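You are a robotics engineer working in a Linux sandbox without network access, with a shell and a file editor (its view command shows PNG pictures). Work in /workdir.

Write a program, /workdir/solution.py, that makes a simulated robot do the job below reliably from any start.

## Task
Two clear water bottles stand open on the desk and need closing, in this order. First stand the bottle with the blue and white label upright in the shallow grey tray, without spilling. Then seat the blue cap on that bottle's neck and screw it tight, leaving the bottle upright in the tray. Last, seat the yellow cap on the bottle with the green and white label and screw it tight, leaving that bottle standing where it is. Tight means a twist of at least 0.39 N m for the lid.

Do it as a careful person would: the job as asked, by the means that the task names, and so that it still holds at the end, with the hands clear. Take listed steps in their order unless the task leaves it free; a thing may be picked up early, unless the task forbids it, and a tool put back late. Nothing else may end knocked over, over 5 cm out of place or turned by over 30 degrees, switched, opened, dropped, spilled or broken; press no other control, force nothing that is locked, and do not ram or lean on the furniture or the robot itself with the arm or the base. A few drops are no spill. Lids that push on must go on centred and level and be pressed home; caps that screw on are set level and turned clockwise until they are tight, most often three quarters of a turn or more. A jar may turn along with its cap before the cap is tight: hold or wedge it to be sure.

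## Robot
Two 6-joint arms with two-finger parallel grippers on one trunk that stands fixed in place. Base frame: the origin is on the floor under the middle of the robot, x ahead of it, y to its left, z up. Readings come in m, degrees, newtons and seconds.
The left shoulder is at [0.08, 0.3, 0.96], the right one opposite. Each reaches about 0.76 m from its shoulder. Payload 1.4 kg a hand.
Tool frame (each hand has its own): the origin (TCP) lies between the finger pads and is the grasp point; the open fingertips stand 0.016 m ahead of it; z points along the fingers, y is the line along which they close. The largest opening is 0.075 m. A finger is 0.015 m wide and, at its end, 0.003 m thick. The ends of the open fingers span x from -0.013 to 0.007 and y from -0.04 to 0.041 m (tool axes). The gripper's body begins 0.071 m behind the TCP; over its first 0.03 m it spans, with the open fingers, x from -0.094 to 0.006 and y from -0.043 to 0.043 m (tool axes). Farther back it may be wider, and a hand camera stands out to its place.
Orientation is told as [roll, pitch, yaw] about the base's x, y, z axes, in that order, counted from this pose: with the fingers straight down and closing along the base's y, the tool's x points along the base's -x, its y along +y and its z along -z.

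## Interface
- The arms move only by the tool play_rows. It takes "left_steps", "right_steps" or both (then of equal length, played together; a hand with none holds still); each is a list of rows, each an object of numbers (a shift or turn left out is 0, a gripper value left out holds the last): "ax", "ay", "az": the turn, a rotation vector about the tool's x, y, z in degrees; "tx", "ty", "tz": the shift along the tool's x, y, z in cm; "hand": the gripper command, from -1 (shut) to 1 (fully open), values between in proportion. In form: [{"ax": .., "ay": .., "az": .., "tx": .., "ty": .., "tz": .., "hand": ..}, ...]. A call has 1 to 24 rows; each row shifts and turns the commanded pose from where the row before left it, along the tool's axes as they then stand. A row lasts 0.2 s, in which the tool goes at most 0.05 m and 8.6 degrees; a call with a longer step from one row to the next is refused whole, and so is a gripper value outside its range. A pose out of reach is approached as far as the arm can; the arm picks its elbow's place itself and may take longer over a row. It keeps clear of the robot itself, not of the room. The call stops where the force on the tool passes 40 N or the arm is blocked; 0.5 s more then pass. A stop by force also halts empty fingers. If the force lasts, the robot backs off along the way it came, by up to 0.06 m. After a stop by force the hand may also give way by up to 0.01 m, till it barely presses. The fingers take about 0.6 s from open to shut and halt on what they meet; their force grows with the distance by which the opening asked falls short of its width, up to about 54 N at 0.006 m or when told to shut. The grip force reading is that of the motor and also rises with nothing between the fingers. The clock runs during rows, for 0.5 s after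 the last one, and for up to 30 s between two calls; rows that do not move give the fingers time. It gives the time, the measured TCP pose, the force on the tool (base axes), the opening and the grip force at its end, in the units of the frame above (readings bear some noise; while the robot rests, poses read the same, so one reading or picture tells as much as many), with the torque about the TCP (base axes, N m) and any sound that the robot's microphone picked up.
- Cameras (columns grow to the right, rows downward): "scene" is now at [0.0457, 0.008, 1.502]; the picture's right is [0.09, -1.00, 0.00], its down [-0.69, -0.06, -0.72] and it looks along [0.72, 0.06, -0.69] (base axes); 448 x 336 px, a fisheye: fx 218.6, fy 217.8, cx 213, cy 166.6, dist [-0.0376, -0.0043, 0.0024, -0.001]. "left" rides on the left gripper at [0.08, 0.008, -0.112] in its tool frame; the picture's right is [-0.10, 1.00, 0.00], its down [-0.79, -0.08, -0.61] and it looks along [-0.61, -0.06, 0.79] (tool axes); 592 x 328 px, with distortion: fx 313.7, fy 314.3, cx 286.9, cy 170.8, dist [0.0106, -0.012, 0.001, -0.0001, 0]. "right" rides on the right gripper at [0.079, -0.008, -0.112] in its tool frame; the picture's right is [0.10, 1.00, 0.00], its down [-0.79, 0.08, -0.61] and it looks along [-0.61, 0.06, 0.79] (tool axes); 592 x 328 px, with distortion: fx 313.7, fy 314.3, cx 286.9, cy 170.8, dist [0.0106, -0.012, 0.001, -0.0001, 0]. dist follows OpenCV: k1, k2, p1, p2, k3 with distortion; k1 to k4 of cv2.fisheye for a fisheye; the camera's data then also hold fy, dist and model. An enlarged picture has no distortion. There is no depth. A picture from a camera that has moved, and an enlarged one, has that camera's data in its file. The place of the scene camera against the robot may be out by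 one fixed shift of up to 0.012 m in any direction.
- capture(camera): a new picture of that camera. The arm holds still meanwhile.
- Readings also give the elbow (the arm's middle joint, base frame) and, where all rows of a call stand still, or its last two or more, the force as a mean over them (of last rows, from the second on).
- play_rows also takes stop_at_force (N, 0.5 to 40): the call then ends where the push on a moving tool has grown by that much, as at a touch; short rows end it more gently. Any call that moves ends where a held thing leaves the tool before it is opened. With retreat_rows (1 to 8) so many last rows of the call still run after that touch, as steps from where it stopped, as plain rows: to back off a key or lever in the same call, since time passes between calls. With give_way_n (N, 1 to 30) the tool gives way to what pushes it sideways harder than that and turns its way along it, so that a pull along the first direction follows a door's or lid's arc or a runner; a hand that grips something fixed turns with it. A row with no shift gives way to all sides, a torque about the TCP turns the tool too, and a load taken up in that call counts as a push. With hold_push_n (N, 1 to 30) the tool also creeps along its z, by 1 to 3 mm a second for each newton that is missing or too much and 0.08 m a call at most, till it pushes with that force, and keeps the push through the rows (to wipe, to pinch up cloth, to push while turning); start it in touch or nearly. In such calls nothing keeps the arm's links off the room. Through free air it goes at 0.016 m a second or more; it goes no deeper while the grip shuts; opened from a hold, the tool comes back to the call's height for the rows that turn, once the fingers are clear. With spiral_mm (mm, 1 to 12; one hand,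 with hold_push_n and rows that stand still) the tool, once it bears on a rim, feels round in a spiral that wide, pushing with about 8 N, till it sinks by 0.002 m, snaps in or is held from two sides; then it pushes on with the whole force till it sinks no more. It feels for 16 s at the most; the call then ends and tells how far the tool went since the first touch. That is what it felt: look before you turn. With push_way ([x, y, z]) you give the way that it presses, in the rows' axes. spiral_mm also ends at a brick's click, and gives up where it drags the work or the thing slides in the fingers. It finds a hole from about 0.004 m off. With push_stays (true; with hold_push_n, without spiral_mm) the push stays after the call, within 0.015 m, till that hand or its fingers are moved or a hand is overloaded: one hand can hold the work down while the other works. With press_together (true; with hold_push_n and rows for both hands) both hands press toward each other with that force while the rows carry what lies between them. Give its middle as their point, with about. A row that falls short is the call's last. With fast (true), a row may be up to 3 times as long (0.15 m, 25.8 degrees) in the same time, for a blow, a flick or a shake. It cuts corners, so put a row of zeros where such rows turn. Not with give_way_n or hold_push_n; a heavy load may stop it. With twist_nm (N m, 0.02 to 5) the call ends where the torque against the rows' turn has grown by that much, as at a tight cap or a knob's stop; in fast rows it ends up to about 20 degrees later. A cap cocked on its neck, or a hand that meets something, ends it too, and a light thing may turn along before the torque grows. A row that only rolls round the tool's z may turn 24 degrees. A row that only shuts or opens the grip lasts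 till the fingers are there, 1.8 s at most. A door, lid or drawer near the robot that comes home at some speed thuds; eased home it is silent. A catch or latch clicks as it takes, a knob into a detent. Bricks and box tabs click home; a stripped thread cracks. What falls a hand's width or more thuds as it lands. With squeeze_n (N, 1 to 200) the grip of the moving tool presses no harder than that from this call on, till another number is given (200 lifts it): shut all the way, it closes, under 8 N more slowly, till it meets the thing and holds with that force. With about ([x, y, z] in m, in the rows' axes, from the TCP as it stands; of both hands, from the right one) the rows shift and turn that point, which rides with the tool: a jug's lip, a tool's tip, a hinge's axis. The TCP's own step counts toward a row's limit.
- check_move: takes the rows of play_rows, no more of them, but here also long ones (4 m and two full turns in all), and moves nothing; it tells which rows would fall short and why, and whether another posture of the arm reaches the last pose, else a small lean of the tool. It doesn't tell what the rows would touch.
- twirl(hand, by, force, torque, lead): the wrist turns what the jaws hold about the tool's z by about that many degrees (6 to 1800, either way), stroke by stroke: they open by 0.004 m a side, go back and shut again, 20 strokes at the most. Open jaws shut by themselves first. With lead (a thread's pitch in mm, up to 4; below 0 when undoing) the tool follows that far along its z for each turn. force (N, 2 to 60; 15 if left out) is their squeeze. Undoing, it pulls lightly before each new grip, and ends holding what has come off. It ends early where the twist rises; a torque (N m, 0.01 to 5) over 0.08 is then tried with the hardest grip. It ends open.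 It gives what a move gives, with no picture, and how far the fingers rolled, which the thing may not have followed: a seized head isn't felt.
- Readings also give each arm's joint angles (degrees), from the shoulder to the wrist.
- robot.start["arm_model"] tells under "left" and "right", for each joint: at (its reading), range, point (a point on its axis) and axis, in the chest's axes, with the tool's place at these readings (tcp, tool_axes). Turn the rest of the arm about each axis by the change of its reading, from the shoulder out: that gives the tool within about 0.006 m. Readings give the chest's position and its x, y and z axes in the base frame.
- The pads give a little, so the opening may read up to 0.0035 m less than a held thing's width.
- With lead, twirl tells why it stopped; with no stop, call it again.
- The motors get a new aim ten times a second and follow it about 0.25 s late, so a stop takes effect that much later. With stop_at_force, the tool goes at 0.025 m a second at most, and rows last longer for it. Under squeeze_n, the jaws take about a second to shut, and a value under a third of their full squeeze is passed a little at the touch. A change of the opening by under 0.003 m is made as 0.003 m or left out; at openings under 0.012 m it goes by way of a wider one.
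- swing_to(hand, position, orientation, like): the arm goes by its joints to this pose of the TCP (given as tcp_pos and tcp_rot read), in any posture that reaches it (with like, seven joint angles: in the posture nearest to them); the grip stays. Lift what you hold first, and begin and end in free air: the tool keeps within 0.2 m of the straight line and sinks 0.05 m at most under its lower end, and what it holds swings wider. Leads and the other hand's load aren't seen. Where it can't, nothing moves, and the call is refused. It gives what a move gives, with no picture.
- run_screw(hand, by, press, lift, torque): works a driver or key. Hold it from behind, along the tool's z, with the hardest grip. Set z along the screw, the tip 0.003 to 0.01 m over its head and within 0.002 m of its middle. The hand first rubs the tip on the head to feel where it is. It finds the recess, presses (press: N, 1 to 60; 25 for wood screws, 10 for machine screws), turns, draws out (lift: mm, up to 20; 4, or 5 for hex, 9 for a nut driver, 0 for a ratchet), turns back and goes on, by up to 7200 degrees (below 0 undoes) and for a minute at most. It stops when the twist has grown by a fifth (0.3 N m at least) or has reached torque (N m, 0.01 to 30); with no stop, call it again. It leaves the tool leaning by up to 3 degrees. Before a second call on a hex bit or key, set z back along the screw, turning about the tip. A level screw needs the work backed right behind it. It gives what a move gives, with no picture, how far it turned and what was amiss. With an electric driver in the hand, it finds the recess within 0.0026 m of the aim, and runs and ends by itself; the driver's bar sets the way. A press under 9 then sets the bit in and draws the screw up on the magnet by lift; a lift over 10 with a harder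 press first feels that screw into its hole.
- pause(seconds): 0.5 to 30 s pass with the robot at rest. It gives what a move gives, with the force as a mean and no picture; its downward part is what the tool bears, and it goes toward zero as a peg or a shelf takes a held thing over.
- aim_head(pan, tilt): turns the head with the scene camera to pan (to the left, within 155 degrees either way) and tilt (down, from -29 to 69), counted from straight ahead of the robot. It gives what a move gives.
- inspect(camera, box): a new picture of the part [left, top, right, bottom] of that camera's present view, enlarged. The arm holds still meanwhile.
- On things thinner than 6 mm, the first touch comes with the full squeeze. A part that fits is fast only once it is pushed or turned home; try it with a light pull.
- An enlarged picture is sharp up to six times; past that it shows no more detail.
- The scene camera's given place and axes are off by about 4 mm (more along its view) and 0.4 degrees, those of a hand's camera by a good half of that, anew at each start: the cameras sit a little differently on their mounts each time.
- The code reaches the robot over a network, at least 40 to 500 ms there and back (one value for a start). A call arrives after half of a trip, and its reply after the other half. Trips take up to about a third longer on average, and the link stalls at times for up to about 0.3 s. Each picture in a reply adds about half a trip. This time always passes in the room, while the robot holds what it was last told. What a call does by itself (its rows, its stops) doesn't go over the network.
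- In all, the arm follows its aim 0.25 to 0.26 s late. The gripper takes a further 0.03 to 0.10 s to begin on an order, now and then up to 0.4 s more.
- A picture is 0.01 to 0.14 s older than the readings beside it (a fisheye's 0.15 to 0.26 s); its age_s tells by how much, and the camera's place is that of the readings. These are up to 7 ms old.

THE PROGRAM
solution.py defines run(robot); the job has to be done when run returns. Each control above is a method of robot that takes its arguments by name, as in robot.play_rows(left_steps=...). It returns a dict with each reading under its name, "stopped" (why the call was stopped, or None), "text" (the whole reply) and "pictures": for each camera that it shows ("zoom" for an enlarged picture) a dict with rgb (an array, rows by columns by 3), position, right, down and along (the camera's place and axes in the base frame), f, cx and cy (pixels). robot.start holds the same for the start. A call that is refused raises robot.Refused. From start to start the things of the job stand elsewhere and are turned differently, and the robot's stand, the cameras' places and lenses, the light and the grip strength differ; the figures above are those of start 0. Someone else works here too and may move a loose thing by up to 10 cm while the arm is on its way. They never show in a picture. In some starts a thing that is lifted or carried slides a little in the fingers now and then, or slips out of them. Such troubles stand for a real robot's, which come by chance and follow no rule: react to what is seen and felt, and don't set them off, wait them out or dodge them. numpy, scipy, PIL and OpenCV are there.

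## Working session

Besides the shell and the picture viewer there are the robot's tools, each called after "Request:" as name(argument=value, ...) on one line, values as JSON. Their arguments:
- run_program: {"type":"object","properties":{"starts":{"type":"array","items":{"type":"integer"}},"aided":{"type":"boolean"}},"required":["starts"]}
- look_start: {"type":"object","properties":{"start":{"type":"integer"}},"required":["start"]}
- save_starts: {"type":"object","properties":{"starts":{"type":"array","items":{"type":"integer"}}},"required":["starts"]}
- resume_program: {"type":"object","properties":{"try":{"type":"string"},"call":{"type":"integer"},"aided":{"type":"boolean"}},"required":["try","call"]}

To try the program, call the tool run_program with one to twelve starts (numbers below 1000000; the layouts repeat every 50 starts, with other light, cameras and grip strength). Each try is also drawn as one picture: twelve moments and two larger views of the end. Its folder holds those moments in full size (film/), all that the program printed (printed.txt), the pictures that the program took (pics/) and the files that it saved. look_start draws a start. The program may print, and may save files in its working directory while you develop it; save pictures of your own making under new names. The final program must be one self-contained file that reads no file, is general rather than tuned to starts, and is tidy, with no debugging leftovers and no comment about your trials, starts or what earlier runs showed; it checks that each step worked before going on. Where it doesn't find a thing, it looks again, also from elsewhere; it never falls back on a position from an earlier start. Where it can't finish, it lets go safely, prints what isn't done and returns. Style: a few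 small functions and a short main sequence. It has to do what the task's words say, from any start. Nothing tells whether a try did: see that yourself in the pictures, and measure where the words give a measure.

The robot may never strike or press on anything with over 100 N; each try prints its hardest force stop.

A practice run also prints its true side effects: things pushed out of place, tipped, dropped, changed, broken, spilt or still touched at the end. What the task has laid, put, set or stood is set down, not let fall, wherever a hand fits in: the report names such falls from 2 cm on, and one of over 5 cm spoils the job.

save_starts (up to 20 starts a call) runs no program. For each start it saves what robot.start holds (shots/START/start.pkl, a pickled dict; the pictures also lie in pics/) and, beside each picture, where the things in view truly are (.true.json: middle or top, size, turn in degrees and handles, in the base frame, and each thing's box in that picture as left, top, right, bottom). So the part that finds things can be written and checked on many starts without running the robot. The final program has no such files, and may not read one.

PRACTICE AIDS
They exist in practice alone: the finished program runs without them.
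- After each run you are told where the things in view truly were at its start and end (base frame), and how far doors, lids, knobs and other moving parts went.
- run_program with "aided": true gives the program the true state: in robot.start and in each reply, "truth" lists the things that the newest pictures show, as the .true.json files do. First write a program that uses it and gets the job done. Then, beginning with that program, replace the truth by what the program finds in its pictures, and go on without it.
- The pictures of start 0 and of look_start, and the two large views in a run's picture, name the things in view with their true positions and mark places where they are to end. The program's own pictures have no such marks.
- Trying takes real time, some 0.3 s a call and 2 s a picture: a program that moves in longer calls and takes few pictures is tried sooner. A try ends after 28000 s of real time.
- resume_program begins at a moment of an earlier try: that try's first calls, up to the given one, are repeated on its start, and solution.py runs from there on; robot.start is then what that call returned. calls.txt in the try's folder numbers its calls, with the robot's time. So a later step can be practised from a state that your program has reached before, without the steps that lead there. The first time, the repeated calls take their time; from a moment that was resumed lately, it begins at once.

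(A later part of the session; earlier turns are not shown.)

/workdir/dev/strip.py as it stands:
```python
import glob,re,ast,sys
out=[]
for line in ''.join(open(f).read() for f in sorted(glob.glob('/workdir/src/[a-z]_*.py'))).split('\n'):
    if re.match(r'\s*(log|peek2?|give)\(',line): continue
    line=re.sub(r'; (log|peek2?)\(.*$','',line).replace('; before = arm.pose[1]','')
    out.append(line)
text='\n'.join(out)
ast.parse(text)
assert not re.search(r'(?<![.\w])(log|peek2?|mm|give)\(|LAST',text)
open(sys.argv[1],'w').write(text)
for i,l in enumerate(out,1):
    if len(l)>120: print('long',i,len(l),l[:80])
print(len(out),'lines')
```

```bash
cd /workdir; python3 dev/strip.py /workdir/solution.py; sed -n 1,420p solution.py
```

```text
1220 lines
"""Stands the blue bottle in the tray, then screws the caps onto the blue and the green bottle.

One hand steadies a bottle while the other, leaning outwards for reach, turns the cap about the
neck in short strokes. The scene camera finds the things; the hand cameras guide the last stretch.
"""
from contextlib import suppress
from functools import partial
from itertools import product

import cv2
import numpy as np
from scipy.ndimage import map_coordinates
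from scipy.spatial.transform import Rotation

UP = np.array([0.0, 0.0, 1.0])
FINGERS_DOWN = np.diag([-1.0, 1.0, -1.0])

# Sizes of the things (m); heights on a bottle count from its foot.
DESK = 0.76
BOTTLE_R = 0.032
LABEL_Z, LABEL_H, STRIPE = 0.0895, 0.0475, 0.0018
RING_Z, RING_H, RING_R, RING_TOP_R = 0.2015, 0.0037, 0.015, 0.0137
CAP_R, CAP_EDGE, CAP_H = 0.0152, 0.0008, 0.0124
TRAY_L, TRAY_W, TRAY_H, TRAY_FLOOR = 0.15, 0.08, 0.012, 0.003
CAP_OF = {'blue': 'blue', 'green': 'yellow'}  # by the colour of the label


class Trouble(Exception):
    """A step did not work out."""


# ---------------------------------------------------------------- geometry

def turn(vector):
    return Rotation.from_rotvec(vector).as_matrix()


def turn_of(matrix):
    return Rotation.from_matrix(matrix).as_rotvec()


def unit(v):
    return v / np.linalg.norm(v, axis=-1, keepdims=True)


def tool_axes(heading, lean):
    """Axes of a hand whose fingers lean from straight down towards a heading (degrees)."""
    return Rotation.from_euler('ZY', [heading, -lean], degrees=True).as_matrix() @ FINGERS_DOWN


def level(heading):
    return np.array([np.cos(np.radians(heading)), np.sin(np.radians(heading)), 0.0])


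def between(a, b, step=0.02, angle=5.0):
    """Poses along the straight way from pose a to pose b, without a."""
    spin = turn_of(b[1] @ a[1].T)
    n = int(max(np.linalg.norm(b[0] - a[0]) / step, np.degrees(np.linalg.norm(spin)) / angle)) + 1
    return [(a[0] + (b[0] - a[0]) * k / n, turn(spin * k / n) @ a[1]) for k in range(1, n + 1)]


def swung(pose, centre, degrees):
    """The pose turned about the upright line through centre."""
    spin = turn(np.radians(degrees) * UP)
    return centre + spin @ (pose[0] - centre), spin @ pose[1]


def shifted(pose, shift):
    return pose[0] + shift, pose[1]


# ---------------------------------------------------------------- arm model

BASE = {'left': np.array([0.06, 0.3, 0.96]), 'right': np.array([0.06, -0.3, 0.96])}
OTHER = {'left': 'right', 'right': 'left'}
SHOULDER, UPPER, FORE, FORE_BEND, WRIST, HAND, CRANK = 0.02, 0.264, 0.2523, 13.76, 0.0737, 0.167, 0.043
LOWEST = np.array([-100.0, -80.0, FORE_BEND, -88.0, -88.0, -118.0])
HIGHEST = np.array([100.0, 118.0, 165.0, 88.0, 88.0, 118.0])
# Balls (x, y, z, radius in the tool frame) that cover the hand with its camera, and one shut finger.
HAND_BALLS = np.array([(-0.043, 0, z, 0.036) for z in (-0.167, -0.135, -0.105)]
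                      + [(x, y, -0.084, 0.021) for x in (-0.076, -0.044, -0.012) for y in (-0.025, 0.025)]
                      + [(-0.088, 0, -0.115, 0.024), (0.012, 0, -0.12, 0.012), (0.045, 0, -0.12, 0.012),
                         (0.087, 0, -0.12, 0.02)])
FINGER_BALLS = np.array([(x, 0.025, -0.068, 0.017) for x in (-0.068, -0.04, -0.01)]
                        + [(-0.045, 0.012, -0.044, 0.016), (-0.014, 0.014, -0.042, 0.016),
                           (-0.015, 0.006, -0.018, 0.013), (-0.002, 0.002, 0.006, 0.008)])
BEAM_X, BEAM_Z, BEAM_R = 0.06, 0.82, 0.098  # a cylinder along y that covers the robot's own body
WIDE, NARROW = 0.075, 0.046  # openings for a bottle and for a cap
TIGHTEST = -0.005  # the least clearance that will do, since the balls are a little larger than what they cover
HOPELESS = -0.5  # a merit below this will not do
BERTH = 0.1  # nearer to an obstacle than this, a way is worth a detour
LIFTS = np.array([(0, -shoulder, elbow, 0, 0, 0) for shoulder, elbow in
                  ((0, 0), (15, 0), (30, 0), (45, 0), (20, 20), (40, 20), (0, -20), (20, -20))])


def joints_for(side, poses):
    """Joint angles (heading, shoulder, elbow, wrist pitch, wrist yaw, roll) per pose; a straight elbow out of reach."""
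    p, axes = np.array([a for a, _ in poses]), np.array([a for _, a in poses])
    wrist = p - HAND * axes[:, :, 2] - CRANK * axes[:, :, 0] - BASE[side]
    heading = np.arctan2(wrist[:, 1], wrist[:, 0])
    local = turn(-heading[:, None] * UP) @ axes
    pitch = np.arctan2(local[:, 0, 2], local[:, 2, 2]) % (2 * np.pi)
    yaw = np.arcsin(np.clip(local[:, 1, 2], -1, 1))
    rest = Rotation.from_euler('YX', np.c_[pitch, -yaw]).inv().as_matrix() @ local
    out = np.hypot(wrist[:, 0], wrist[:, 1]) - SHOULDER - WRIST * np.sin(pitch)
    high = wrist[:, 2] - WRIST * np.cos(pitch)
    cosine = (out ** 2 + high ** 2 - UPPER ** 2 - FORE ** 2) / (2 * UPPER * FORE)
    bend = np.arccos(np.clip(cosine, -1, 1))
    shoulder = np.arctan2(out, high) - np.arctan2(FORE * np.sin(bend), UPPER + FORE * np.cos(bend))
    elbow = bend + np.radians(FORE_BEND)
    roll = np.arctan2(rest[:, 1, 0], rest[:, 0, 0])
    return np.degrees(np.c_[heading, shoulder, elbow, pitch - shoulder - elbow, yaw, roll])


def skeleton(side, joints):
    """Per row of joint angles: the points from shoulder to hand root, the wrist motor, and the tool's pose."""
    heading, shoulder, elbow, pitch, yaw, roll = np.radians(np.atleast_2d(joints)).T
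    out = np.c_[np.cos(heading), np.sin(heading), 0 * heading]

    def link(angle):
        return np.sin(angle)[:, None] * out + np.cos(angle)[:, None] * UP

    total = shoulder + elbow + pitch
    links = [BASE[side] + SHOULDER * out, UPPER * link(shoulder),
             FORE * link(shoulder + elbow - np.radians(FORE_BEND)), WRIST * link(total)]
    points = np.cumsum(links, axis=0)
    axes = Rotation.from_euler('ZYX', np.c_[heading, total, -yaw]).as_matrix() @ turn(roll[:, None] * UP)
    motor = points[3] + 0.06 * link(total - np.pi / 2)
    return points, motor, points[3] + HAND * axes[:, :, 2] + CRANK * axes[:, :, 0], axes


def poses_of(side, joints):
    return list(zip(*skeleton(side, joints)[2:]))


def arm_balls(side, joints, opening):
    """Balls (x, y, z, radius) that cover the arm, per row of joint angles."""
    points, motor, p, axes = skeleton(side, joints)
    links = [points[i] + t * (points[i + 1] - points[i]) for i in (0, 1) for t in (0.2, 0.4, 0.6, 0.8, 1)]
    finger = FINGER_BALLS + [0, opening / 2, 0, 0]
    shape = np.vstack([HAND_BALLS, finger, finger * [1, -1, 1, 1]])
    hand = p[:, None] + shape[:, :3] @ axes.transpose(0, 2, 1)
    centres = np.concatenate([np.stack(links + [motor], axis=1), hand], axis=1)
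    radii = np.r_[np.full(len(links) + 1, 0.045), shape[:, 3]]
    return np.dstack([centres, np.broadcast_to(radii, centres.shape[:2])])


def bottle_balls(foot):
    shape = [(z, 0.034) for z in np.arange(0.02, 0.15, 0.025)] + [(0.175, 0.024), (0.2, 0.02)]
    return np.array([[*(foot + z * UP), r] for z, r in shape])


def gap(balls, obstacles):
    """Least distance between each row's balls and the obstacle balls."""
    d = np.linalg.norm(balls[:, :, None, :3] - obstacles[:, :3], axis=-1)
    return (d - balls[:, :, None, 3] - obstacles[:, 3]).min(axis=(1, 2))


def within_limits(joints, margin=2.0):
    return np.clip(joints, LOWEST + margin, HIGHEST - margin)


def slack(joints):
    """Degrees left to the nearest joint limit, per row; those of the stretched elbow count for less."""
    return np.minimum((joints - LOWEST) / [1, 1, 3.5, 1, 1, 1], HIGHEST - joints).min(axis=1)


def room(side, joints, opening, obstacles):
    """Clearance of the arm per row of joint angles; it shrinks fast near the desk and the robot's body."""
    balls = arm_balls(side, joints, opening)
    x, _, z, radius = balls.T
    desk = (z - radius)[radius[:, 0] > 0.015].min(axis=0) - DESK - 0.012
    body = (np.hypot(x - BEAM_X, z - BEAM_Z) - radius)[5:].min(axis=0) - BEAM_R
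    return np.min([gap(balls, obstacles), 10 * desk, 3 * body], axis=0)


def bearing(side, point):
    return np.degrees(np.arctan2(*(point - BASE[side])[1::-1]))


def merit(side, poses, opening, obstacles):
    """How good a run of poses is: its clearance up to a comfortable one, less for nearness to the arm's limits."""
    joints = joints_for(side, poses)
    spare, clearance = slack(joints).min(), room(side, joints, opening, obstacles).min()
    short = np.linalg.norm(skeleton(side, joints)[2] - [p for p, _ in poses], axis=1).max()
    return min(clearance, 0.04) - 0.002 * max(0.0, 12 - spare) - 12 * short - (spare < -0.5 or clearance < TIGHTEST)


def joint_line(corners):
    rows = [np.linspace(a, b, int(np.max(np.abs(b - a) * [1.5, 1.5, 1.2, 1, 1, 1]) / 4.5) + 2)[1:]
            for a, b in zip(corners, corners[1:])]
    return np.vstack(rows)


def route(side, start, goal, opening, obstacles):
    """Joint angles from start to goal, with the arm lifted at either end as far as a wide berth is worth it."""
    def cost(way):
        return np.sum(1 + (BERTH / (np.maximum(room(side, way, opening, obstacles), 0) + 0.01)) ** 3)

    way = min((joint_line(within_limits([start, start + first, goal + last, goal]))
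               for first in LIFTS for last in LIFTS), key=cost)
    rooms = room(side, np.vstack([start, way]), opening, obstacles)
    if rooms.min() < min(0.02, rooms[0] - 0.005, rooms[-1] - 0.005):
        raise Trouble(f'the {side} arm has no clear way')
    return way


# ---------------------------------------------------------------- seeing

COARSE, MEDIUM = (0.003, 0.0015, 0.0008), (0.002, 0.0012, 0.0008)  # how far off an edge the three rounds of a fit look
FINE, FINEST = (0.002, 0.001, 0.0004), (0.001, 0.0007, 0.0004)
FINGER_INNER = [(0.004, 0.0373, 0.0135), (-0.005, 0.0374, 0.0135), (-0.023, 0.0367, -0.0145)]
FINGER_OUTER = [(0.008, 0.0403, 0.0085), (0.008, 0.0438, -0.0125), (0.008, 0.055, -0.0405)]


def camera_pose(picture):
    axes = np.array([picture[k] for k in ('right', 'down', 'along')], float).T
    return np.array(picture['position'], float), Rotation.from_matrix(axes).as_matrix()


class View:
    """An undistorted picture with its camera, as maps of how blue, yellow, green, white or dark grey it is."""

    def __init__(self, picture):
        self.position, self.axes = camera_pose(picture)
        self.f, self.centre = picture['f'], np.array([picture['cx'], picture['cy']])
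        r, g, b = cv2.split(cv2.GaussianBlur(picture['rgb'].astype(np.float32), (0, 0), 0.7))
        total = r + g + b + 80
        self.maps = {'blue': 5 * np.maximum(b - r, 0) / total,
                     'yellow': 5.5 * np.maximum(np.minimum(r, g) - b, 0) / total,
                     'green': 10 * np.maximum(g - np.maximum(r, b), 0) / total,
                     'white': 1.5 * np.log(np.minimum(np.minimum(r, g), b) + 30),
                     'grey': 8 * (b - r) / total - np.log(r + 30)}

    def pixels(self, points):
        p = (points - self.position) @ self.axes
        return self.centre + self.f * p[..., :2] / np.maximum(p[..., 2:], 1e-3)

    def sample(self, tone, points):
        return map_coordinates(self.maps[tone], np.moveaxis(self.pixels(points), -1, 0)[::-1], order=1, cval=np.nan)

    def facing(self, places, ups):
        """For each place, axes (rows) that point towards the camera, sideways and up."""
        side = unit(np.cross(ups, self.position - places))
        return np.stack([np.cross(side, ups), side, np.broadcast_to(ups, side.shape)], axis=1)

    def match(self, shape, places, axes):
        """Per place and edge of the shape: how well the picture shows that edge there (-1 to 1)."""
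        edges = [self.sample(tone, places[:, None] + a @ axes) - self.sample(tone, places[:, None] + b @ axes)
                 for tone, a, b in shape]
        return np.column_stack([np.tanh(np.nan_to_num(edge)).mean(axis=1) for edge in edges])

    def box(self, place, depth, width, height):
        """Half edges of a box round a place: along the line of sight, across it and upwards."""
        along = unit(place - self.position)
        side = unit(np.cross(along, UP))
        return np.array([depth * along, width * side, height * np.cross(side, along)])


# A shape is a list of edges (tone, points just inside, points just outside), `reach` off the true edge.
# Round shapes are told in the axes that face the camera.

def arc(radius, height, first=-65, last=65, count=12):
    a = np.radians(np.linspace(first, last, count))
    return np.c_[radius * np.cos(a), radius * np.sin(a), np.full(count, height)]


def flanks(radius, low, high):
    return np.vstack([arc(radius, z, -84, 84, 2) for z in np.linspace(low, high, 4)])


def cap_shape(tone, reach):
    top, side, r = CAP_H / 2, CAP_H / 2 - 0.003, CAP_R - CAP_EDGE
    return [(tone, arc(r - reach, reach - top), arc(r + reach, -reach - top)),
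            (tone, arc(r - reach, top - reach, 120, 240), arc(r + reach, top + reach, 120, 240)),
            (tone, flanks(CAP_R - reach, -side, side), flanks(CAP_R + reach, -side, side))]


def ring_shape(tone, reach):
    inward, top = min(reach, RING_H / 2), RING_H / 2
    return [(tone, arc(RING_R - inward / 2, inward - top), arc(RING_R + reach / 2, -reach - top)),
            (tone, arc(RING_TOP_R + inward / 2, top - inward), arc(RING_TOP_R - reach / 2, top + reach)),
            (tone, flanks(RING_R - inward, -top / 2, top / 2), flanks(RING_R + reach, -top / 2, top / 2))]


def label_shape(tone, reach, side=0):
    """The whole label, or only its left (-1) or right (1) half."""
    low, high = -LABEL_H / 2, LABEL_H / 2
    edges = [(tone, arc(BOTTLE_R, low + reach), arc(BOTTLE_R, low - reach)),
             ('white', arc(BOTTLE_R, high - reach), arc(BOTTLE_R, high + min(reach, STRIPE / 2))),
             ('white', flanks(BOTTLE_R - reach, -0.008, 0.012), flanks(BOTTLE_R + reach, -0.008, 0.012))]
    return [(colour, a[side * a[:, 1] >= 0], b[side * b[:, 1] >= 0]) for colour, a, b in edges]


def near_label_shape(tone, reach):
    """The label from close by. Its lower and upper edge count double: its flanks may fade into the background."""
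    lower, upper, pale = label_shape(tone, reach)
    band = 0.001 - LABEL_H / 2, 0.013 - LABEL_H / 2
    coloured = tone, flanks(BOTTLE_R - 0.001 - reach, *band), flanks(BOTTLE_R + reach, *band)
    return 2 * [lower, upper] + [pale, coloured]


def bottle_shape(label, reach, side=0):
    """The label, which is its middle, and the ring below the neck."""
    rise = (RING_Z - LABEL_Z) * UP
    ring = ring_shape(CAP_OF[label], reach)
    return label_shape(label, reach, side) + [(tone, a + rise, b + rise) for tone, a, b in (ring[0], ring[2])]


def tray_shape(towards, reach):
    """The tray's outline in its own axes: the foot of the walls that face towards the camera, the top of the others."""
    edges = []
    for out, along in (([1, 0, 0], [0, 1, 0]), ([0, 1, 0], [1, 0, 0])):
        half = np.array([TRAY_L, TRAY_W, 0]) / 2
        for way in np.array([out, np.negative(out)]):
            line = way * half + np.linspace(-0.8, 0.8, 12)[:, None] * half * along
            line[:, 2] = 0 if towards @ way > 0 else TRAY_H
            edges.append(('grey', line - reach * way, line + reach * way))
    return edges


def finger_shape(reach):
    """The outline of the open fingers as the hand's camera sees it, in the tool frame."""
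    edges = []
    for corners, out in ((FINGER_INNER, -1), (FINGER_OUTER, 1)):
        line = np.vstack([np.linspace(a, b, 6) for a, b in zip(corners, corners[1:])])
        off = np.array([0, out * reach, 0])
        edges += [('white', (line + off) * [1, side, 1], (line - off) * [1, side, 1]) for side in (-1, 1)]
    return edges


def support(edges):
    """One score per row of edge qualities, which prefers all edges fairly seen to a few well seen."""
    return np.sqrt(np.maximum(edges + 0.03, 0)).mean(axis=1)


# Per kind of round thing: its shape, the radius that a picture of it takes in, how finely it is fitted,
# how its edges are scored and the least quality that counts as seeing it.
KINDS = {'cap': (cap_shape, 0.022, FINE, support, 0.35),
         'cap at hand': (cap_shape, 0.022, FINEST, support, 0.22),
         'ring': (ring_shape, 0.022, FINE, support, 0.35),
         'label': (near_label_shape, 0.05, MEDIUM, partial(np.mean, axis=1), 0.27),
         'bottle': (bottle_shape, 0.1, COARSE, support, 0.2)}


def evolve(score, size, reaches, count=240):
    """The point of the cube ±1 that scores best, by differential evolution with ever finer edges."""
    rng = np.random.default_rng(0)
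    crowd = rng.uniform(-1, 1, (12000, size))
    crowd = crowd[np.argsort(-score(crowd, reaches[0]))[:count]]
    for reach, rounds in zip(reaches, (4, 15, 70)):
        scores = score(crowd, reach)
        for _ in range(rounds):
            lead = crowd[rng.choice(np.argsort(-scores)[:count // 3], count)]
            a, b = crowd[rng.integers(count, size=(2, count))]
            young = np.clip(crowd + rng.uniform(0.3, 0.9, (count, 1)) * (lead - crowd + a - b), -1, 1)
            trial = score(young, reach)
            crowd[trial > scores] = young[trial > scores]
            scores = np.maximum(trial, scores)
    return crowd[np.argmax(scores)]


def fit(view, shape, place, box, tilt, reaches, score=support):
    """Middle, axis and edge qualities of a round shape within a box round a place, tilted by up to `tilt`."""
    def poses(x):
        places = place + x[:, :3] @ box
        return places, view.facing(places, unit(UP + np.radians(tilt) * x[:, 3:] @ np.eye(3)[:2]))

    best = poses(evolve(lambda x, reach: score(view.match(shape(reach), *poses(x))), 5, reaches)[None])
    return best[0][0], best[1][0, 2], view.match(shape(reaches[-1]), *best)[0]


def fit_tray(view, place, axes):
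    """Middle, axes (rows) and edge qualities of the tray, from a guess at the first two."""
    def poses(x):
        return place + x * [0.02, 0.02, 0], axes @ turn(0.3 * x[:, 2:] * UP)

    shape = partial(tray_shape, axes @ (view.position - place))
    best = poses(evolve(lambda x, reach: view.match(shape(reach), *poses(x)).mean(axis=1), 3, COARSE)[None])
    return best[0][0], best[1][0], view.match(shape(COARSE[0]), *best)[0]


def mount_error(view, pose):
    """How far a hand's camera truly sits from its given place (tool frame), by where it shows the open fingers."""
    def quality(x, reach):
        return view.match(finger_shape(reach), pose[0] - x @ box, pose[1].T).mean(axis=1)

    box = view.box(pose[0], 0.014, 0.008, 0.008)
    best = evolve(quality, 3, FINE)
    return best @ box @ pose[1] * (quality(best[None], FINE[-1]) > 0.2)


# ---------------------------------------------------------------- moving

PARK = np.array([12.0, -25.0, 110.0, 55.0, 0.0, 0.0])
STIFFNESS = np.array([80, 80, 100, 10, 10, 10]) / np.degrees(1) ** 2  # N m per square degree
FRICTION = np.array([0.15, 0.6, 0.4, 0.4, 0.3, 0.25])  # degrees by which each joint trails
STRETCHED = FORE_BEND + 15  # an elbow nearer to straight than this makes the reckoned force unsteady


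def row(start, end):
    step = np.r_[100 * (end[0] - start[0]) @ start[1], np.degrees(turn_of(start[1].T @ end[1]))]
    return dict(zip(('tx', 'ty', 'tz', 'ax', 'ay', 'az'), step.tolist()))


class Arm:
    """One arm. Its command runs ahead of its aim by what friction and load take from the soft joints,
    and its camera tells how far the hand truly is from where it is read."""

    def __init__(self, rig, side):
        self.rig, self.side = rig, side
        self.settle()
        self.sense, self.trim = np.zeros(6), np.zeros(6)  # per joint: the way it last moved, its learnt lag
        self.offset, self.skew = np.zeros(3), np.eye(3)
        self.around = None  # what its fingers are round: 'bottle' or 'cap'
        self.cap_from = None  # the colour of the cap that it holds, the place it took it from and its lean there

    def settle(self):
        """Takes the measured pose for the commanded one, as the robot does at a stop."""
        self.command, self.target = self.reading, self.joints
```

```bash
cd /workdir; sed -n 420,830p solution.py
```

```text
        self.command, self.target = self.reading, self.joints
        self.weight = 0.0  # borne by the hand (N); below zero it presses down

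    def read(self, name):
        return self.rig.reply[f'{self.side}_{name}']

    @property
    def reading(self):
        axes = Rotation.from_euler('xyz', self.read('tcp_rot'), degrees=True).as_matrix() @ FINGERS_DOWN
        return np.array(self.read('tcp_pos')), axes

    @property
    def joints(self):
        return joints_for(self.side, [self.reading])[0]

    @property
    def pose(self):
        return self.corrected(self.reading)

    @property
    def aim(self):
        return self.corrected(poses_of(self.side, self.target)[0])

    def corrected(self, pose):
        return pose[0] + self.offset, pose[1] @ self.skew

    def point(self, held):
        return self.pose[0] + self.pose[1] @ held

    def in_hand(self, point):
        return (point - self.pose[0]) @ self.pose[1]

    def joints_at(self, poses):
        """Joint angles for these poses; at a joint's limit or at full stretch the axes give way and the place stays."""
        places, axes = [p - self.offset for p, _ in poses], np.array([a @ self.skew.T for _, a in poses])
        for _ in range(12):
            joints = within_limits(joints_for(self.side, list(zip(places, axes))))
            outwards = np.outer((joints[:, 2] < STRETCHED) * axes[:, 2, 2], [0, 0, 0, 1, 0, 0])
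            axes = skeleton(self.side, joints + outwards)[3]
        if np.abs(skeleton(self.side, joints)[2] - places).max() > 0.01:
            raise Trouble(f'the {self.side} arm cannot get there')
        return joints

    def send(self, rows, **options):
        self.rig.reply = self.rig.robot.play_rows(**{f'{self.side}_steps': rows}, **options)
        return self.rig.reply['stopped']

    def lead(self, joints, weight):
        """Makes these joint angles the target, and gives those that have to be commanded for it."""
        self.sense = np.clip(self.sense + (joints - self.target) / 0.2, -1, 1)
        self.target, self.weight = joints, weight
        heights = skeleton(self.side, joints + np.vstack([np.zeros(6), np.eye(6)]))[2][:, 2]
        sag = weight * (heights[1:] - heights[0]) / STIFFNESS
        return within_limits(joints + self.trim + sag + self.sense * FRICTION * (1 + abs(weight) / 12), 0.5)

    def play(self, joints, weight=None, **options):
        """Moves through rows of joint angles while the load changes to `weight`; says if the twist ended it."""
        weights = np.linspace(self.weight, self.weight if weight is None else weight, len(joints) + 1)[1:]
        way = poses_of(self.side, [self.lead(*pair) for pair in zip(joints, weights)])
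        way = [pose for a, b in zip([self.command] + way, way) for pose in between(a, b, 0.04, 8)]
        for first in range(0, len(way), 24):
            part = way[first:first + 24]
            stopped = self.send([row(a, b) for a, b in zip([self.command] + part, part)], **options)
            if stopped:
                for arm in self.rig.arms.values():
                    arm.settle()
                if 'torque grew' in stopped:
                    return True
                raise Trouble(f'the {self.side} arm was {stopped.split(";")[0]}')
            if 'out of reach' in self.rig.reply['text']:
                self.settle()
                raise Trouble(f'the {self.side} arm fell short')
            self.command = part[-1]
        return False

    def go(self, pose, step=0.015):
        self.play(self.joints_at(between(self.aim, pose, step)))

    def shift(self, shift, step=0.015):
        self.go(shifted(self.aim, shift), step)

    def bear(self, weight):
        self.play([self.target] * 6, weight)

    def reach(self, pose, tolerance=0.001):
        """Goes to a pose nearby and trims the joints until the hand is on it."""
        self.go(pose)
        for _ in range(4):
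            miss = self.target - self.joints
            if np.linalg.norm(self.aim[0] - self.pose[0]) < tolerance and np.abs(miss).max() < 700 * tolerance:
                return
            self.sense = np.clip(self.sense + miss / 0.5, -1, 1)
            self.trim = np.clip(self.trim + 0.6 * miss, -2, 2)
            self.play([self.target])

    def land(self):
        """Lowers the hand until something holds it up."""
        for _ in range(10):
            self.shift(-0.004 * UP, 0.002)
            if self.pose[0][2] - self.aim[0][2] > 0.005:
                return
        raise Trouble(f'the {self.side} hand meets nothing')

    def travel(self, goal):
        """Goes to the goal joint angles by a way that keeps clear of the bottles and the other arm."""
        self.trim = np.zeros(6)
        obstacles = self.rig.obstacles(self.side) - [*self.offset, 0]
        self.play(route(self.side, self.target, goal, self.read('gripper_width'), obstacles))

    def park(self, joints=PARK):
        """Goes to joint angles that are told for the left arm, and drops what the camera had corrected."""
        goal = joints * ([1, 1, 1, 1, 1, 1] if self.side == 'left' else [-1, 1, 1, 1, -1, -1])
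        if np.abs(goal - self.target).max() > 0.01:
            self.travel(goal)
            p, axes = self.command  # rows are relative, so each stop leaves an error; an absolute move ends it
            angles = Rotation.from_matrix(axes @ FINGERS_DOWN).as_euler('xyz', degrees=True)
            with suppress(self.rig.robot.Refused):
                self.rig.reply = self.rig.robot.swing_to(hand=self.side, position=p.tolist(),
                                                         orientation=angles.tolist(), like=self.read('joint angles'))
        self.offset, self.skew = np.zeros(3), np.eye(3)

    def grip(self, opening, **options):
        """Sets the fingers to an opening (m) and gives the width they reach."""
        self.send([{'hand': float(np.clip(2 * opening / WIDE - 1, -1, 1))}], **options)
        return self.read('gripper_width')

    def see(self, kind, tone, place, doubts, tilt=4):
        """The middle and axis of a thing that should be near a place, as the hand's camera shows them."""
        shape, radius, reaches, score, least = KINDS[kind]
        view = self.rig.look(self.side, place, radius + max(doubts))
        middle, up, quality = fit(view, partial(shape, tone), place, view.box(place, *doubts), tilt, reaches, score)
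        if quality.mean() < least or quality[1] < least / 3:  # the second edge is the upper one
            raise Trouble(f'the {tone} {kind} is not where it was')
        return middle, up

    def right(self, up, trust):
        """Corrects the hand's axes by how an upright thing seems to lean, as far as that is trusted."""
        axes = self.pose[1]
        self.skew = self.skew @ axes.T @ turn(trust * np.cross(up, UP)) @ axes

    def align(self, kind, tone, place, doubt, tilt, trust):
        """Corrects the hand's pose until a thing shows upright and at its place; gives how far off it was."""
        middle, up = self.see(kind, tone, place, (max(doubt / 2, 0.012), doubt, doubt), tilt)
        seen = self.in_hand(middle)
        self.right(up, trust)
        self.offset = self.offset + place - self.point(seen)
        return np.linalg.norm(middle - place)

    def home_in(self, kind, tone, place, far, near, trust, doubt=0.042):
        """Goes to a thing by a far and a near pose, and corrects the hand's pose from both."""
        self.travel(self.joints_at([far])[0])
        self.align(kind, tone, place, doubt, 9, trust)
        for _ in range(4):
            self.reach(near, 0.0015)
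            if self.align(kind, tone, place, 0.012, 4, 0.7 * trust) < 0.007:
                return
        raise Trouble(f'the {self.side} hand cannot make out the {tone} {kind}')


# ---------------------------------------------------------------- the robot and what it knows of the desk

class Rig:
    """The robot with its arms and cameras, where bottles and loose caps were last seen, and which caps are on."""

    def __init__(self, robot):
        self.robot, self.reply = robot, robot.start
        self.arms = {side: Arm(self, side) for side in BASE}
        self.lenses = dict(robot.start['pictures'])
        self.mounts = {}  # per hand: its camera's place and axes in the tool frame
        for side, arm in self.arms.items():
            view, (p, axes) = View(self.lenses[side]), arm.reading
            self.mounts[side] = (view.position - p) @ axes + mount_error(view, arm.reading), axes.T @ view.axes
        self.feet, self.ups, self.caps, self.capped = {}, {}, {}, set()
        self.setbacks = 0  # tries that the present step has taken

    def unfold(self):
        """Lifts both arms straight up, parks them and turns the head to the desk."""
        for arm in self.arms.values():
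            arm.play(joint_line([arm.target, arm.target + [0, -35, 0, 0, 0, 0]]))
            arm.park()
        self.reply = self.robot.aim_head(pan=0, tilt=52)
        self.reply = self.robot.pause(seconds=1.5)
        self.lenses['scene'] = self.robot.capture(camera='scene')['pictures']['scene']
        return True

    def bottles(self, but=None):
        return [bottle_balls(foot) for label, foot in self.feet.items() if label != but]

    def obstacles(self, side, but=None):
        other = self.arms[OTHER[side]]
        return np.vstack(self.bottles(but) + [arm_balls(other.side, other.joints, other.read('gripper_width'))[0]])

    def choose(self, plans):
        """The plan with the best merit or, after setbacks, some other that is nearly as good."""
        plans = sorted(plans, key=lambda plan: -plan[0])
        least = min(plans[0][0], max(plans[0][0] - 0.005 * self.setbacks, 0.012))
        return plans[int(0.618 * self.setbacks % 1 * sum(plan[0] >= least for plan in plans))]

    def zoom(self, camera, pixel, half):
        size = np.array(self.lenses[camera]['rgb'].shape[1::-1])
        half = np.clip(half, 28, size.min() / 2)
        middle = np.clip(pixel + [self.lenses[camera]['cx'], self.lenses[camera]['cy']], half, size - half)
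        box = np.r_[middle - half, middle + half].astype(int).tolist()
        return View(self.robot.inspect(camera=camera, box=box)['pictures']['zoom'])

    def look(self, camera, place, radius):
        """An enlarged picture of all that lies within a radius of a place."""
        f = self.lenses[camera]['f']
        if camera == 'scene':
            position, axes = camera_pose(self.lenses[camera])
            ray = (place - position) @ axes
            distance = np.linalg.norm(ray)
            return self.zoom(camera, f * np.arccos(ray[2] / distance) * unit(ray[:2]), f * radius / distance)
        arm, (mount, axes) = self.arms[camera], self.mounts[camera]
        ray = (arm.in_hand(place) - mount) @ axes
        view = self.zoom(camera, f * ray[:2] / max(ray[2], 0.01), f * radius / np.linalg.norm(ray))
        view.position, view.axes = arm.point(mount), arm.pose[1] @ arm.reading[1].T @ view.axes
        return view


# ---------------------------------------------------------------- finding things

TILES = np.array([(0.5, y, DESK + 0.04) for y in (-0.3, 0.0, 0.3)])
LOOKOUTS = np.array([(5.0, -5.0, 95.0, 80.0, -25.0, 0.0), (-25.0, 5.0, 85.0, 80.0, 15.0, 0.0)])


def likely_places(views, shape, height, axes=None, count=4):
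    """The few places, at a height over the desk, where a shape with these axes, or a round one, fits best."""
    grid = np.stack(np.meshgrid(np.arange(0.26, 0.78, 0.003), np.arange(-0.5, 0.5, 0.003), DESK + height), -1)
    grid = grid.reshape(-1, 3)
    scores = np.zeros(len(grid))
    for view in views:
        shown = np.all(np.abs(view.pixels(grid) / view.maps['blue'].shape[::-1] - 0.5) < 0.5, axis=1)
        edges = view.match(shape, grid[shown], view.facing(grid[shown], UP) if axes is None else axes)
        scores[shown] = np.maximum(scores[shown], support(edges))
    places = []
    for _ in range(count):
        places.append(grid[np.argmax(scores)])
        scores[np.linalg.norm(grid - places[-1], axis=1) < 0.03] = 0
    return places


def find_bottle(label, rig, camera, views):
    """The foot and the axis of a bottle, or None."""
    for place in likely_places(views, bottle_shape(label, 0.003), LABEL_Z):
        view = rig.look(camera, place + 0.03 * UP, 0.12)
        middle, up, quality = fit(view, partial(bottle_shape, label), place, np.diag([0.02, 0.02, 0]), 6, COARSE)
        if np.all(quality > [0.08, 0.15, -1, 0.35, -1]):
            return middle - LABEL_Z * UP, up
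    return None


def find_cap(tone, rig, camera, views):
    """The middle of a cap that lies on the desk, or None."""
    for place in likely_places(views, cap_shape(tone, 0.003), CAP_H / 2):
        view = rig.look(camera, place, 0.05)
        middle, _, quality = fit(view, partial(cap_shape, tone), place, np.diag([0.012, 0.012, 0]), 0, COARSE)
        if quality.min() > 0.15 and quality.mean() > 0.38:
            return middle
    return None


def find_tray(rig, camera, views):
    """The middle of the tray and its axes (rows, the lengthwise one first), or None."""
    for heading in sorted(range(-75, 91, 15), key=abs):
        guess = turn(np.radians(heading) * UP)
        for place in likely_places(views, tray_shape(guess @ [-1, 1, 0], 0.004), 0, guess, 1):
            middle, axes, quality = fit_tray(rig.look(camera, place, 0.11), place, guess)
            if np.all(np.sort(quality)[1:] > [0.3, 0.6, 0.6]):
                return middle, axes
    return None


def overview(rig, camera='scene'):
    return [rig.look(camera, place, 0.24) for place in TILES]


def look_from(arm, lookout, finder):
    """Looks for a thing with a hand's camera, which takes its bearings from the nearest bottle."""
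    arm.park(lookout)
    for label in sorted(arm.rig.feet, key=lambda name: np.linalg.norm(arm.rig.feet[name] - arm.pose[0]))[:1]:
        with suppress(Trouble):
            arm.align('bottle', label, arm.rig.feet[label] + LABEL_Z * UP, 0.045, 8, 1)
    found = finder(arm.rig, arm.side, overview(arm.rig, arm.side))
    arm.park()
    return found


def search(rig, views, name, finder):
    """What the finder finds in the head's pictures or, failing that, from the hands' lookouts."""
    found = finder(rig, 'scene', views)
    for lookout in LOOKOUTS:
        for arm in rig.arms.values():
            if found is None:
                found = look_from(arm, lookout, finder)
    if found is None:
        raise Trouble(f'the {name} is not to be seen')
    return found


def survey(rig):
    """Pictures of the desk; notes where the bottles stand and where loose caps show."""
    views = overview(rig)
    rig.feet.clear()
    for label in CAP_OF:
        rig.feet[label], rig.ups[label] = search(rig, views, f'{label} bottle', partial(find_bottle, label))
        cap = None if label in rig.capped else find_cap(CAP_OF[label], rig, 'scene', views)
        if cap is not None:
            rig.caps[CAP_OF[label]] = cap
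    return views


# ---------------------------------------------------------------- handling a bottle

HOLDS = [(75, 0.1), (80, 0.11), (85, 0.12), (90, 0.13)]  # lean of the hand and height of its grip
STANDOFF, CARRY_HEIGHT, BOTTLE_WEIGHT = 0.1, 0.024, 4.7
ASKANCE = 45  # degrees between hand and arm, which shorten the bottle's lever on the soft wrist
UPRIGHT = np.cos(np.radians(2.5))
LEG = 4  # poses, a centimetre apart, between two looks at a carried bottle
BESIDE = BOTTLE_R + 0.015  # this far off the tray, a bottle can be set on the desk


def hold_pose(foot, heading, hold, back=0.0):
    return foot + hold[1] * UP - back * level(heading), tool_axes(heading, hold[0])


def coming(foot, heading, hold):
    """The far, the near and the last pose on the way to a hold; only from low holds is the whole label in view."""
    return [hold_pose(foot, heading, HOLDS[0], STANDOFF), hold_pose(foot, heading, min(hold, HOLDS[1]), 0.055),
            hold_pose(foot, heading, hold)]


def hold_options(side, foot, hold, obstacles):
    """Merit and heading of the ways in which a hand can come to a bottle; the less awkward the better."""
    ahead = bearing(side, foot)
    return [(merit(side, coming(foot, ahead + off, hold), WIDE, obstacles)
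             - 1e-4 * (abs(off) + 2 * (hold[0] - HOLDS[0][0])), ahead + off) for off in range(-70, 71, 5)]


def grip_bottle(arm, label, heading, hold):
    """Brings the open hand round a bottle, guided by its camera, and closes it."""
    foot = arm.rig.feet[label]
    far, near, last = coming(foot, heading, hold)
    arm.grip(WIDE)
    arm.home_in('label', label, foot + LABEL_Z * UP, far, near, 0.8, 0.052)
    arm.around = 'bottle'
    arm.reach(last, 0.0015)
    width = arm.grip(0, squeeze_n=45)
    if not 0.052 < width < 0.068:
        raise Trouble(f'the {arm.side} hand missed the {label} bottle')


def release_bottle(arm):
    """Opens the hand and draws it back from the bottle."""
    arm.bear(0)
    arm.grip(WIDE)
    arm.around, (p, axes) = None, arm.aim
    heading = np.degrees(np.arctan2(axes[1, 2], axes[0, 2]))
    arm.go((p - STANDOFF * level(heading), tool_axes(heading, HOLDS[0][0])))


def off_tray(tray, place):
    """How far a place lies outside the tray's edge."""
    middle, axes = tray
    return max(np.abs(axes[:2] @ (place - middle)) - [TRAY_L / 2, TRAY_W / 2])


def carrying(start, goal, headings, hold, bulge):
    """Poses that carry a bottle from one foot place to another, on a way that bulges sideways."""
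    side, legs = np.cross(UP, unit(goal - start)), int(np.linalg.norm(goal - start) / (0.01 * LEG)) + 1
    return [hold_pose(start + t * (goal - start) + bulge * np.sin(np.pi * t) * side + CARRY_HEIGHT * UP,
                      headings[0] + t * (headings[1] - headings[0]), hold)
            for t in np.linspace(0, 1, legs * LEG + 1)]


def askance_hold(side, foot, hold, sense, obstacles, watched=False):
    """Merit and heading of a hold with the wrist bent to one side; a watched bottle must show to the head."""
    ahead, sight = bearing(side, foot), np.degrees(np.arctan2(foot[1], foot[0]))
    return max((score - 4e-4 * (max(0, ASKANCE - sense * (heading - ahead))
                                + watched * max(0, 75 - abs(heading - sight))), heading)
               for score, heading in hold_options(side, foot, hold, obstacles))


def plan_way(rig, start, goal, watched):
    """Merit, side, first heading, hold and poses of the best way to carry the blue bottle from start to goal."""
    plans = []
    for side, hold, sense in product(BASE, HOLDS[:2], (-1, 1)):
        obstacles = rig.obstacles(side, but='blue')
        take, first = askance_hold(side, start, hold, sense, obstacles)
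        put, last = askance_hold(side, goal, hold, sense, obstacles, watched)
        for bulge in (0, -0.06, 0.06):
            way = carrying(start, goal, (first, last), hold, bulge)
            passing = min(np.linalg.norm((p - rig.feet['green'])[:2]) for p, _ in way) - 2 * BOTTLE_R
            moving = min(passing - (passing < 0.01), merit(side, way, WIDE, obstacles))
            scores = [take, put, moving - 0.05 * abs(bulge)]
            plans.append((min(scores) + 0.1 * sum(scores), side, first, hold, way))
    return max(plans, key=lambda plan: plan[0])


def plan_carry(rig, tray):
    """The arm, heading, hold and way that bring the blue bottle to the tray or, if that is awkward, to a stopover."""
    foot = rig.feet['blue']
    plans = [plan_way(rig, foot, tray[0], True)]
    for part, out in product((0.25, 0.375, 0.5), (0, 0.04, 0.08)):
        spot = foot + part * (tray[0] - foot) + [out, 0, 0]
        toll = 0.005 + 0.15 * max(0, spot[0] - foot[0])
        if off_tray(tray, spot) > BESIDE and max(plan[0] for plan in plans) + toll < 0.045:
            score, *first = plan_way(rig, foot, spot, False)
            plans.append((min(score, plan_way(rig, spot, tray[0], True)[0]) - toll, *first))
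    score, side, heading, hold, way = max(plans, key=lambda plan: plan[0])
    if score < HOPELESS:
```

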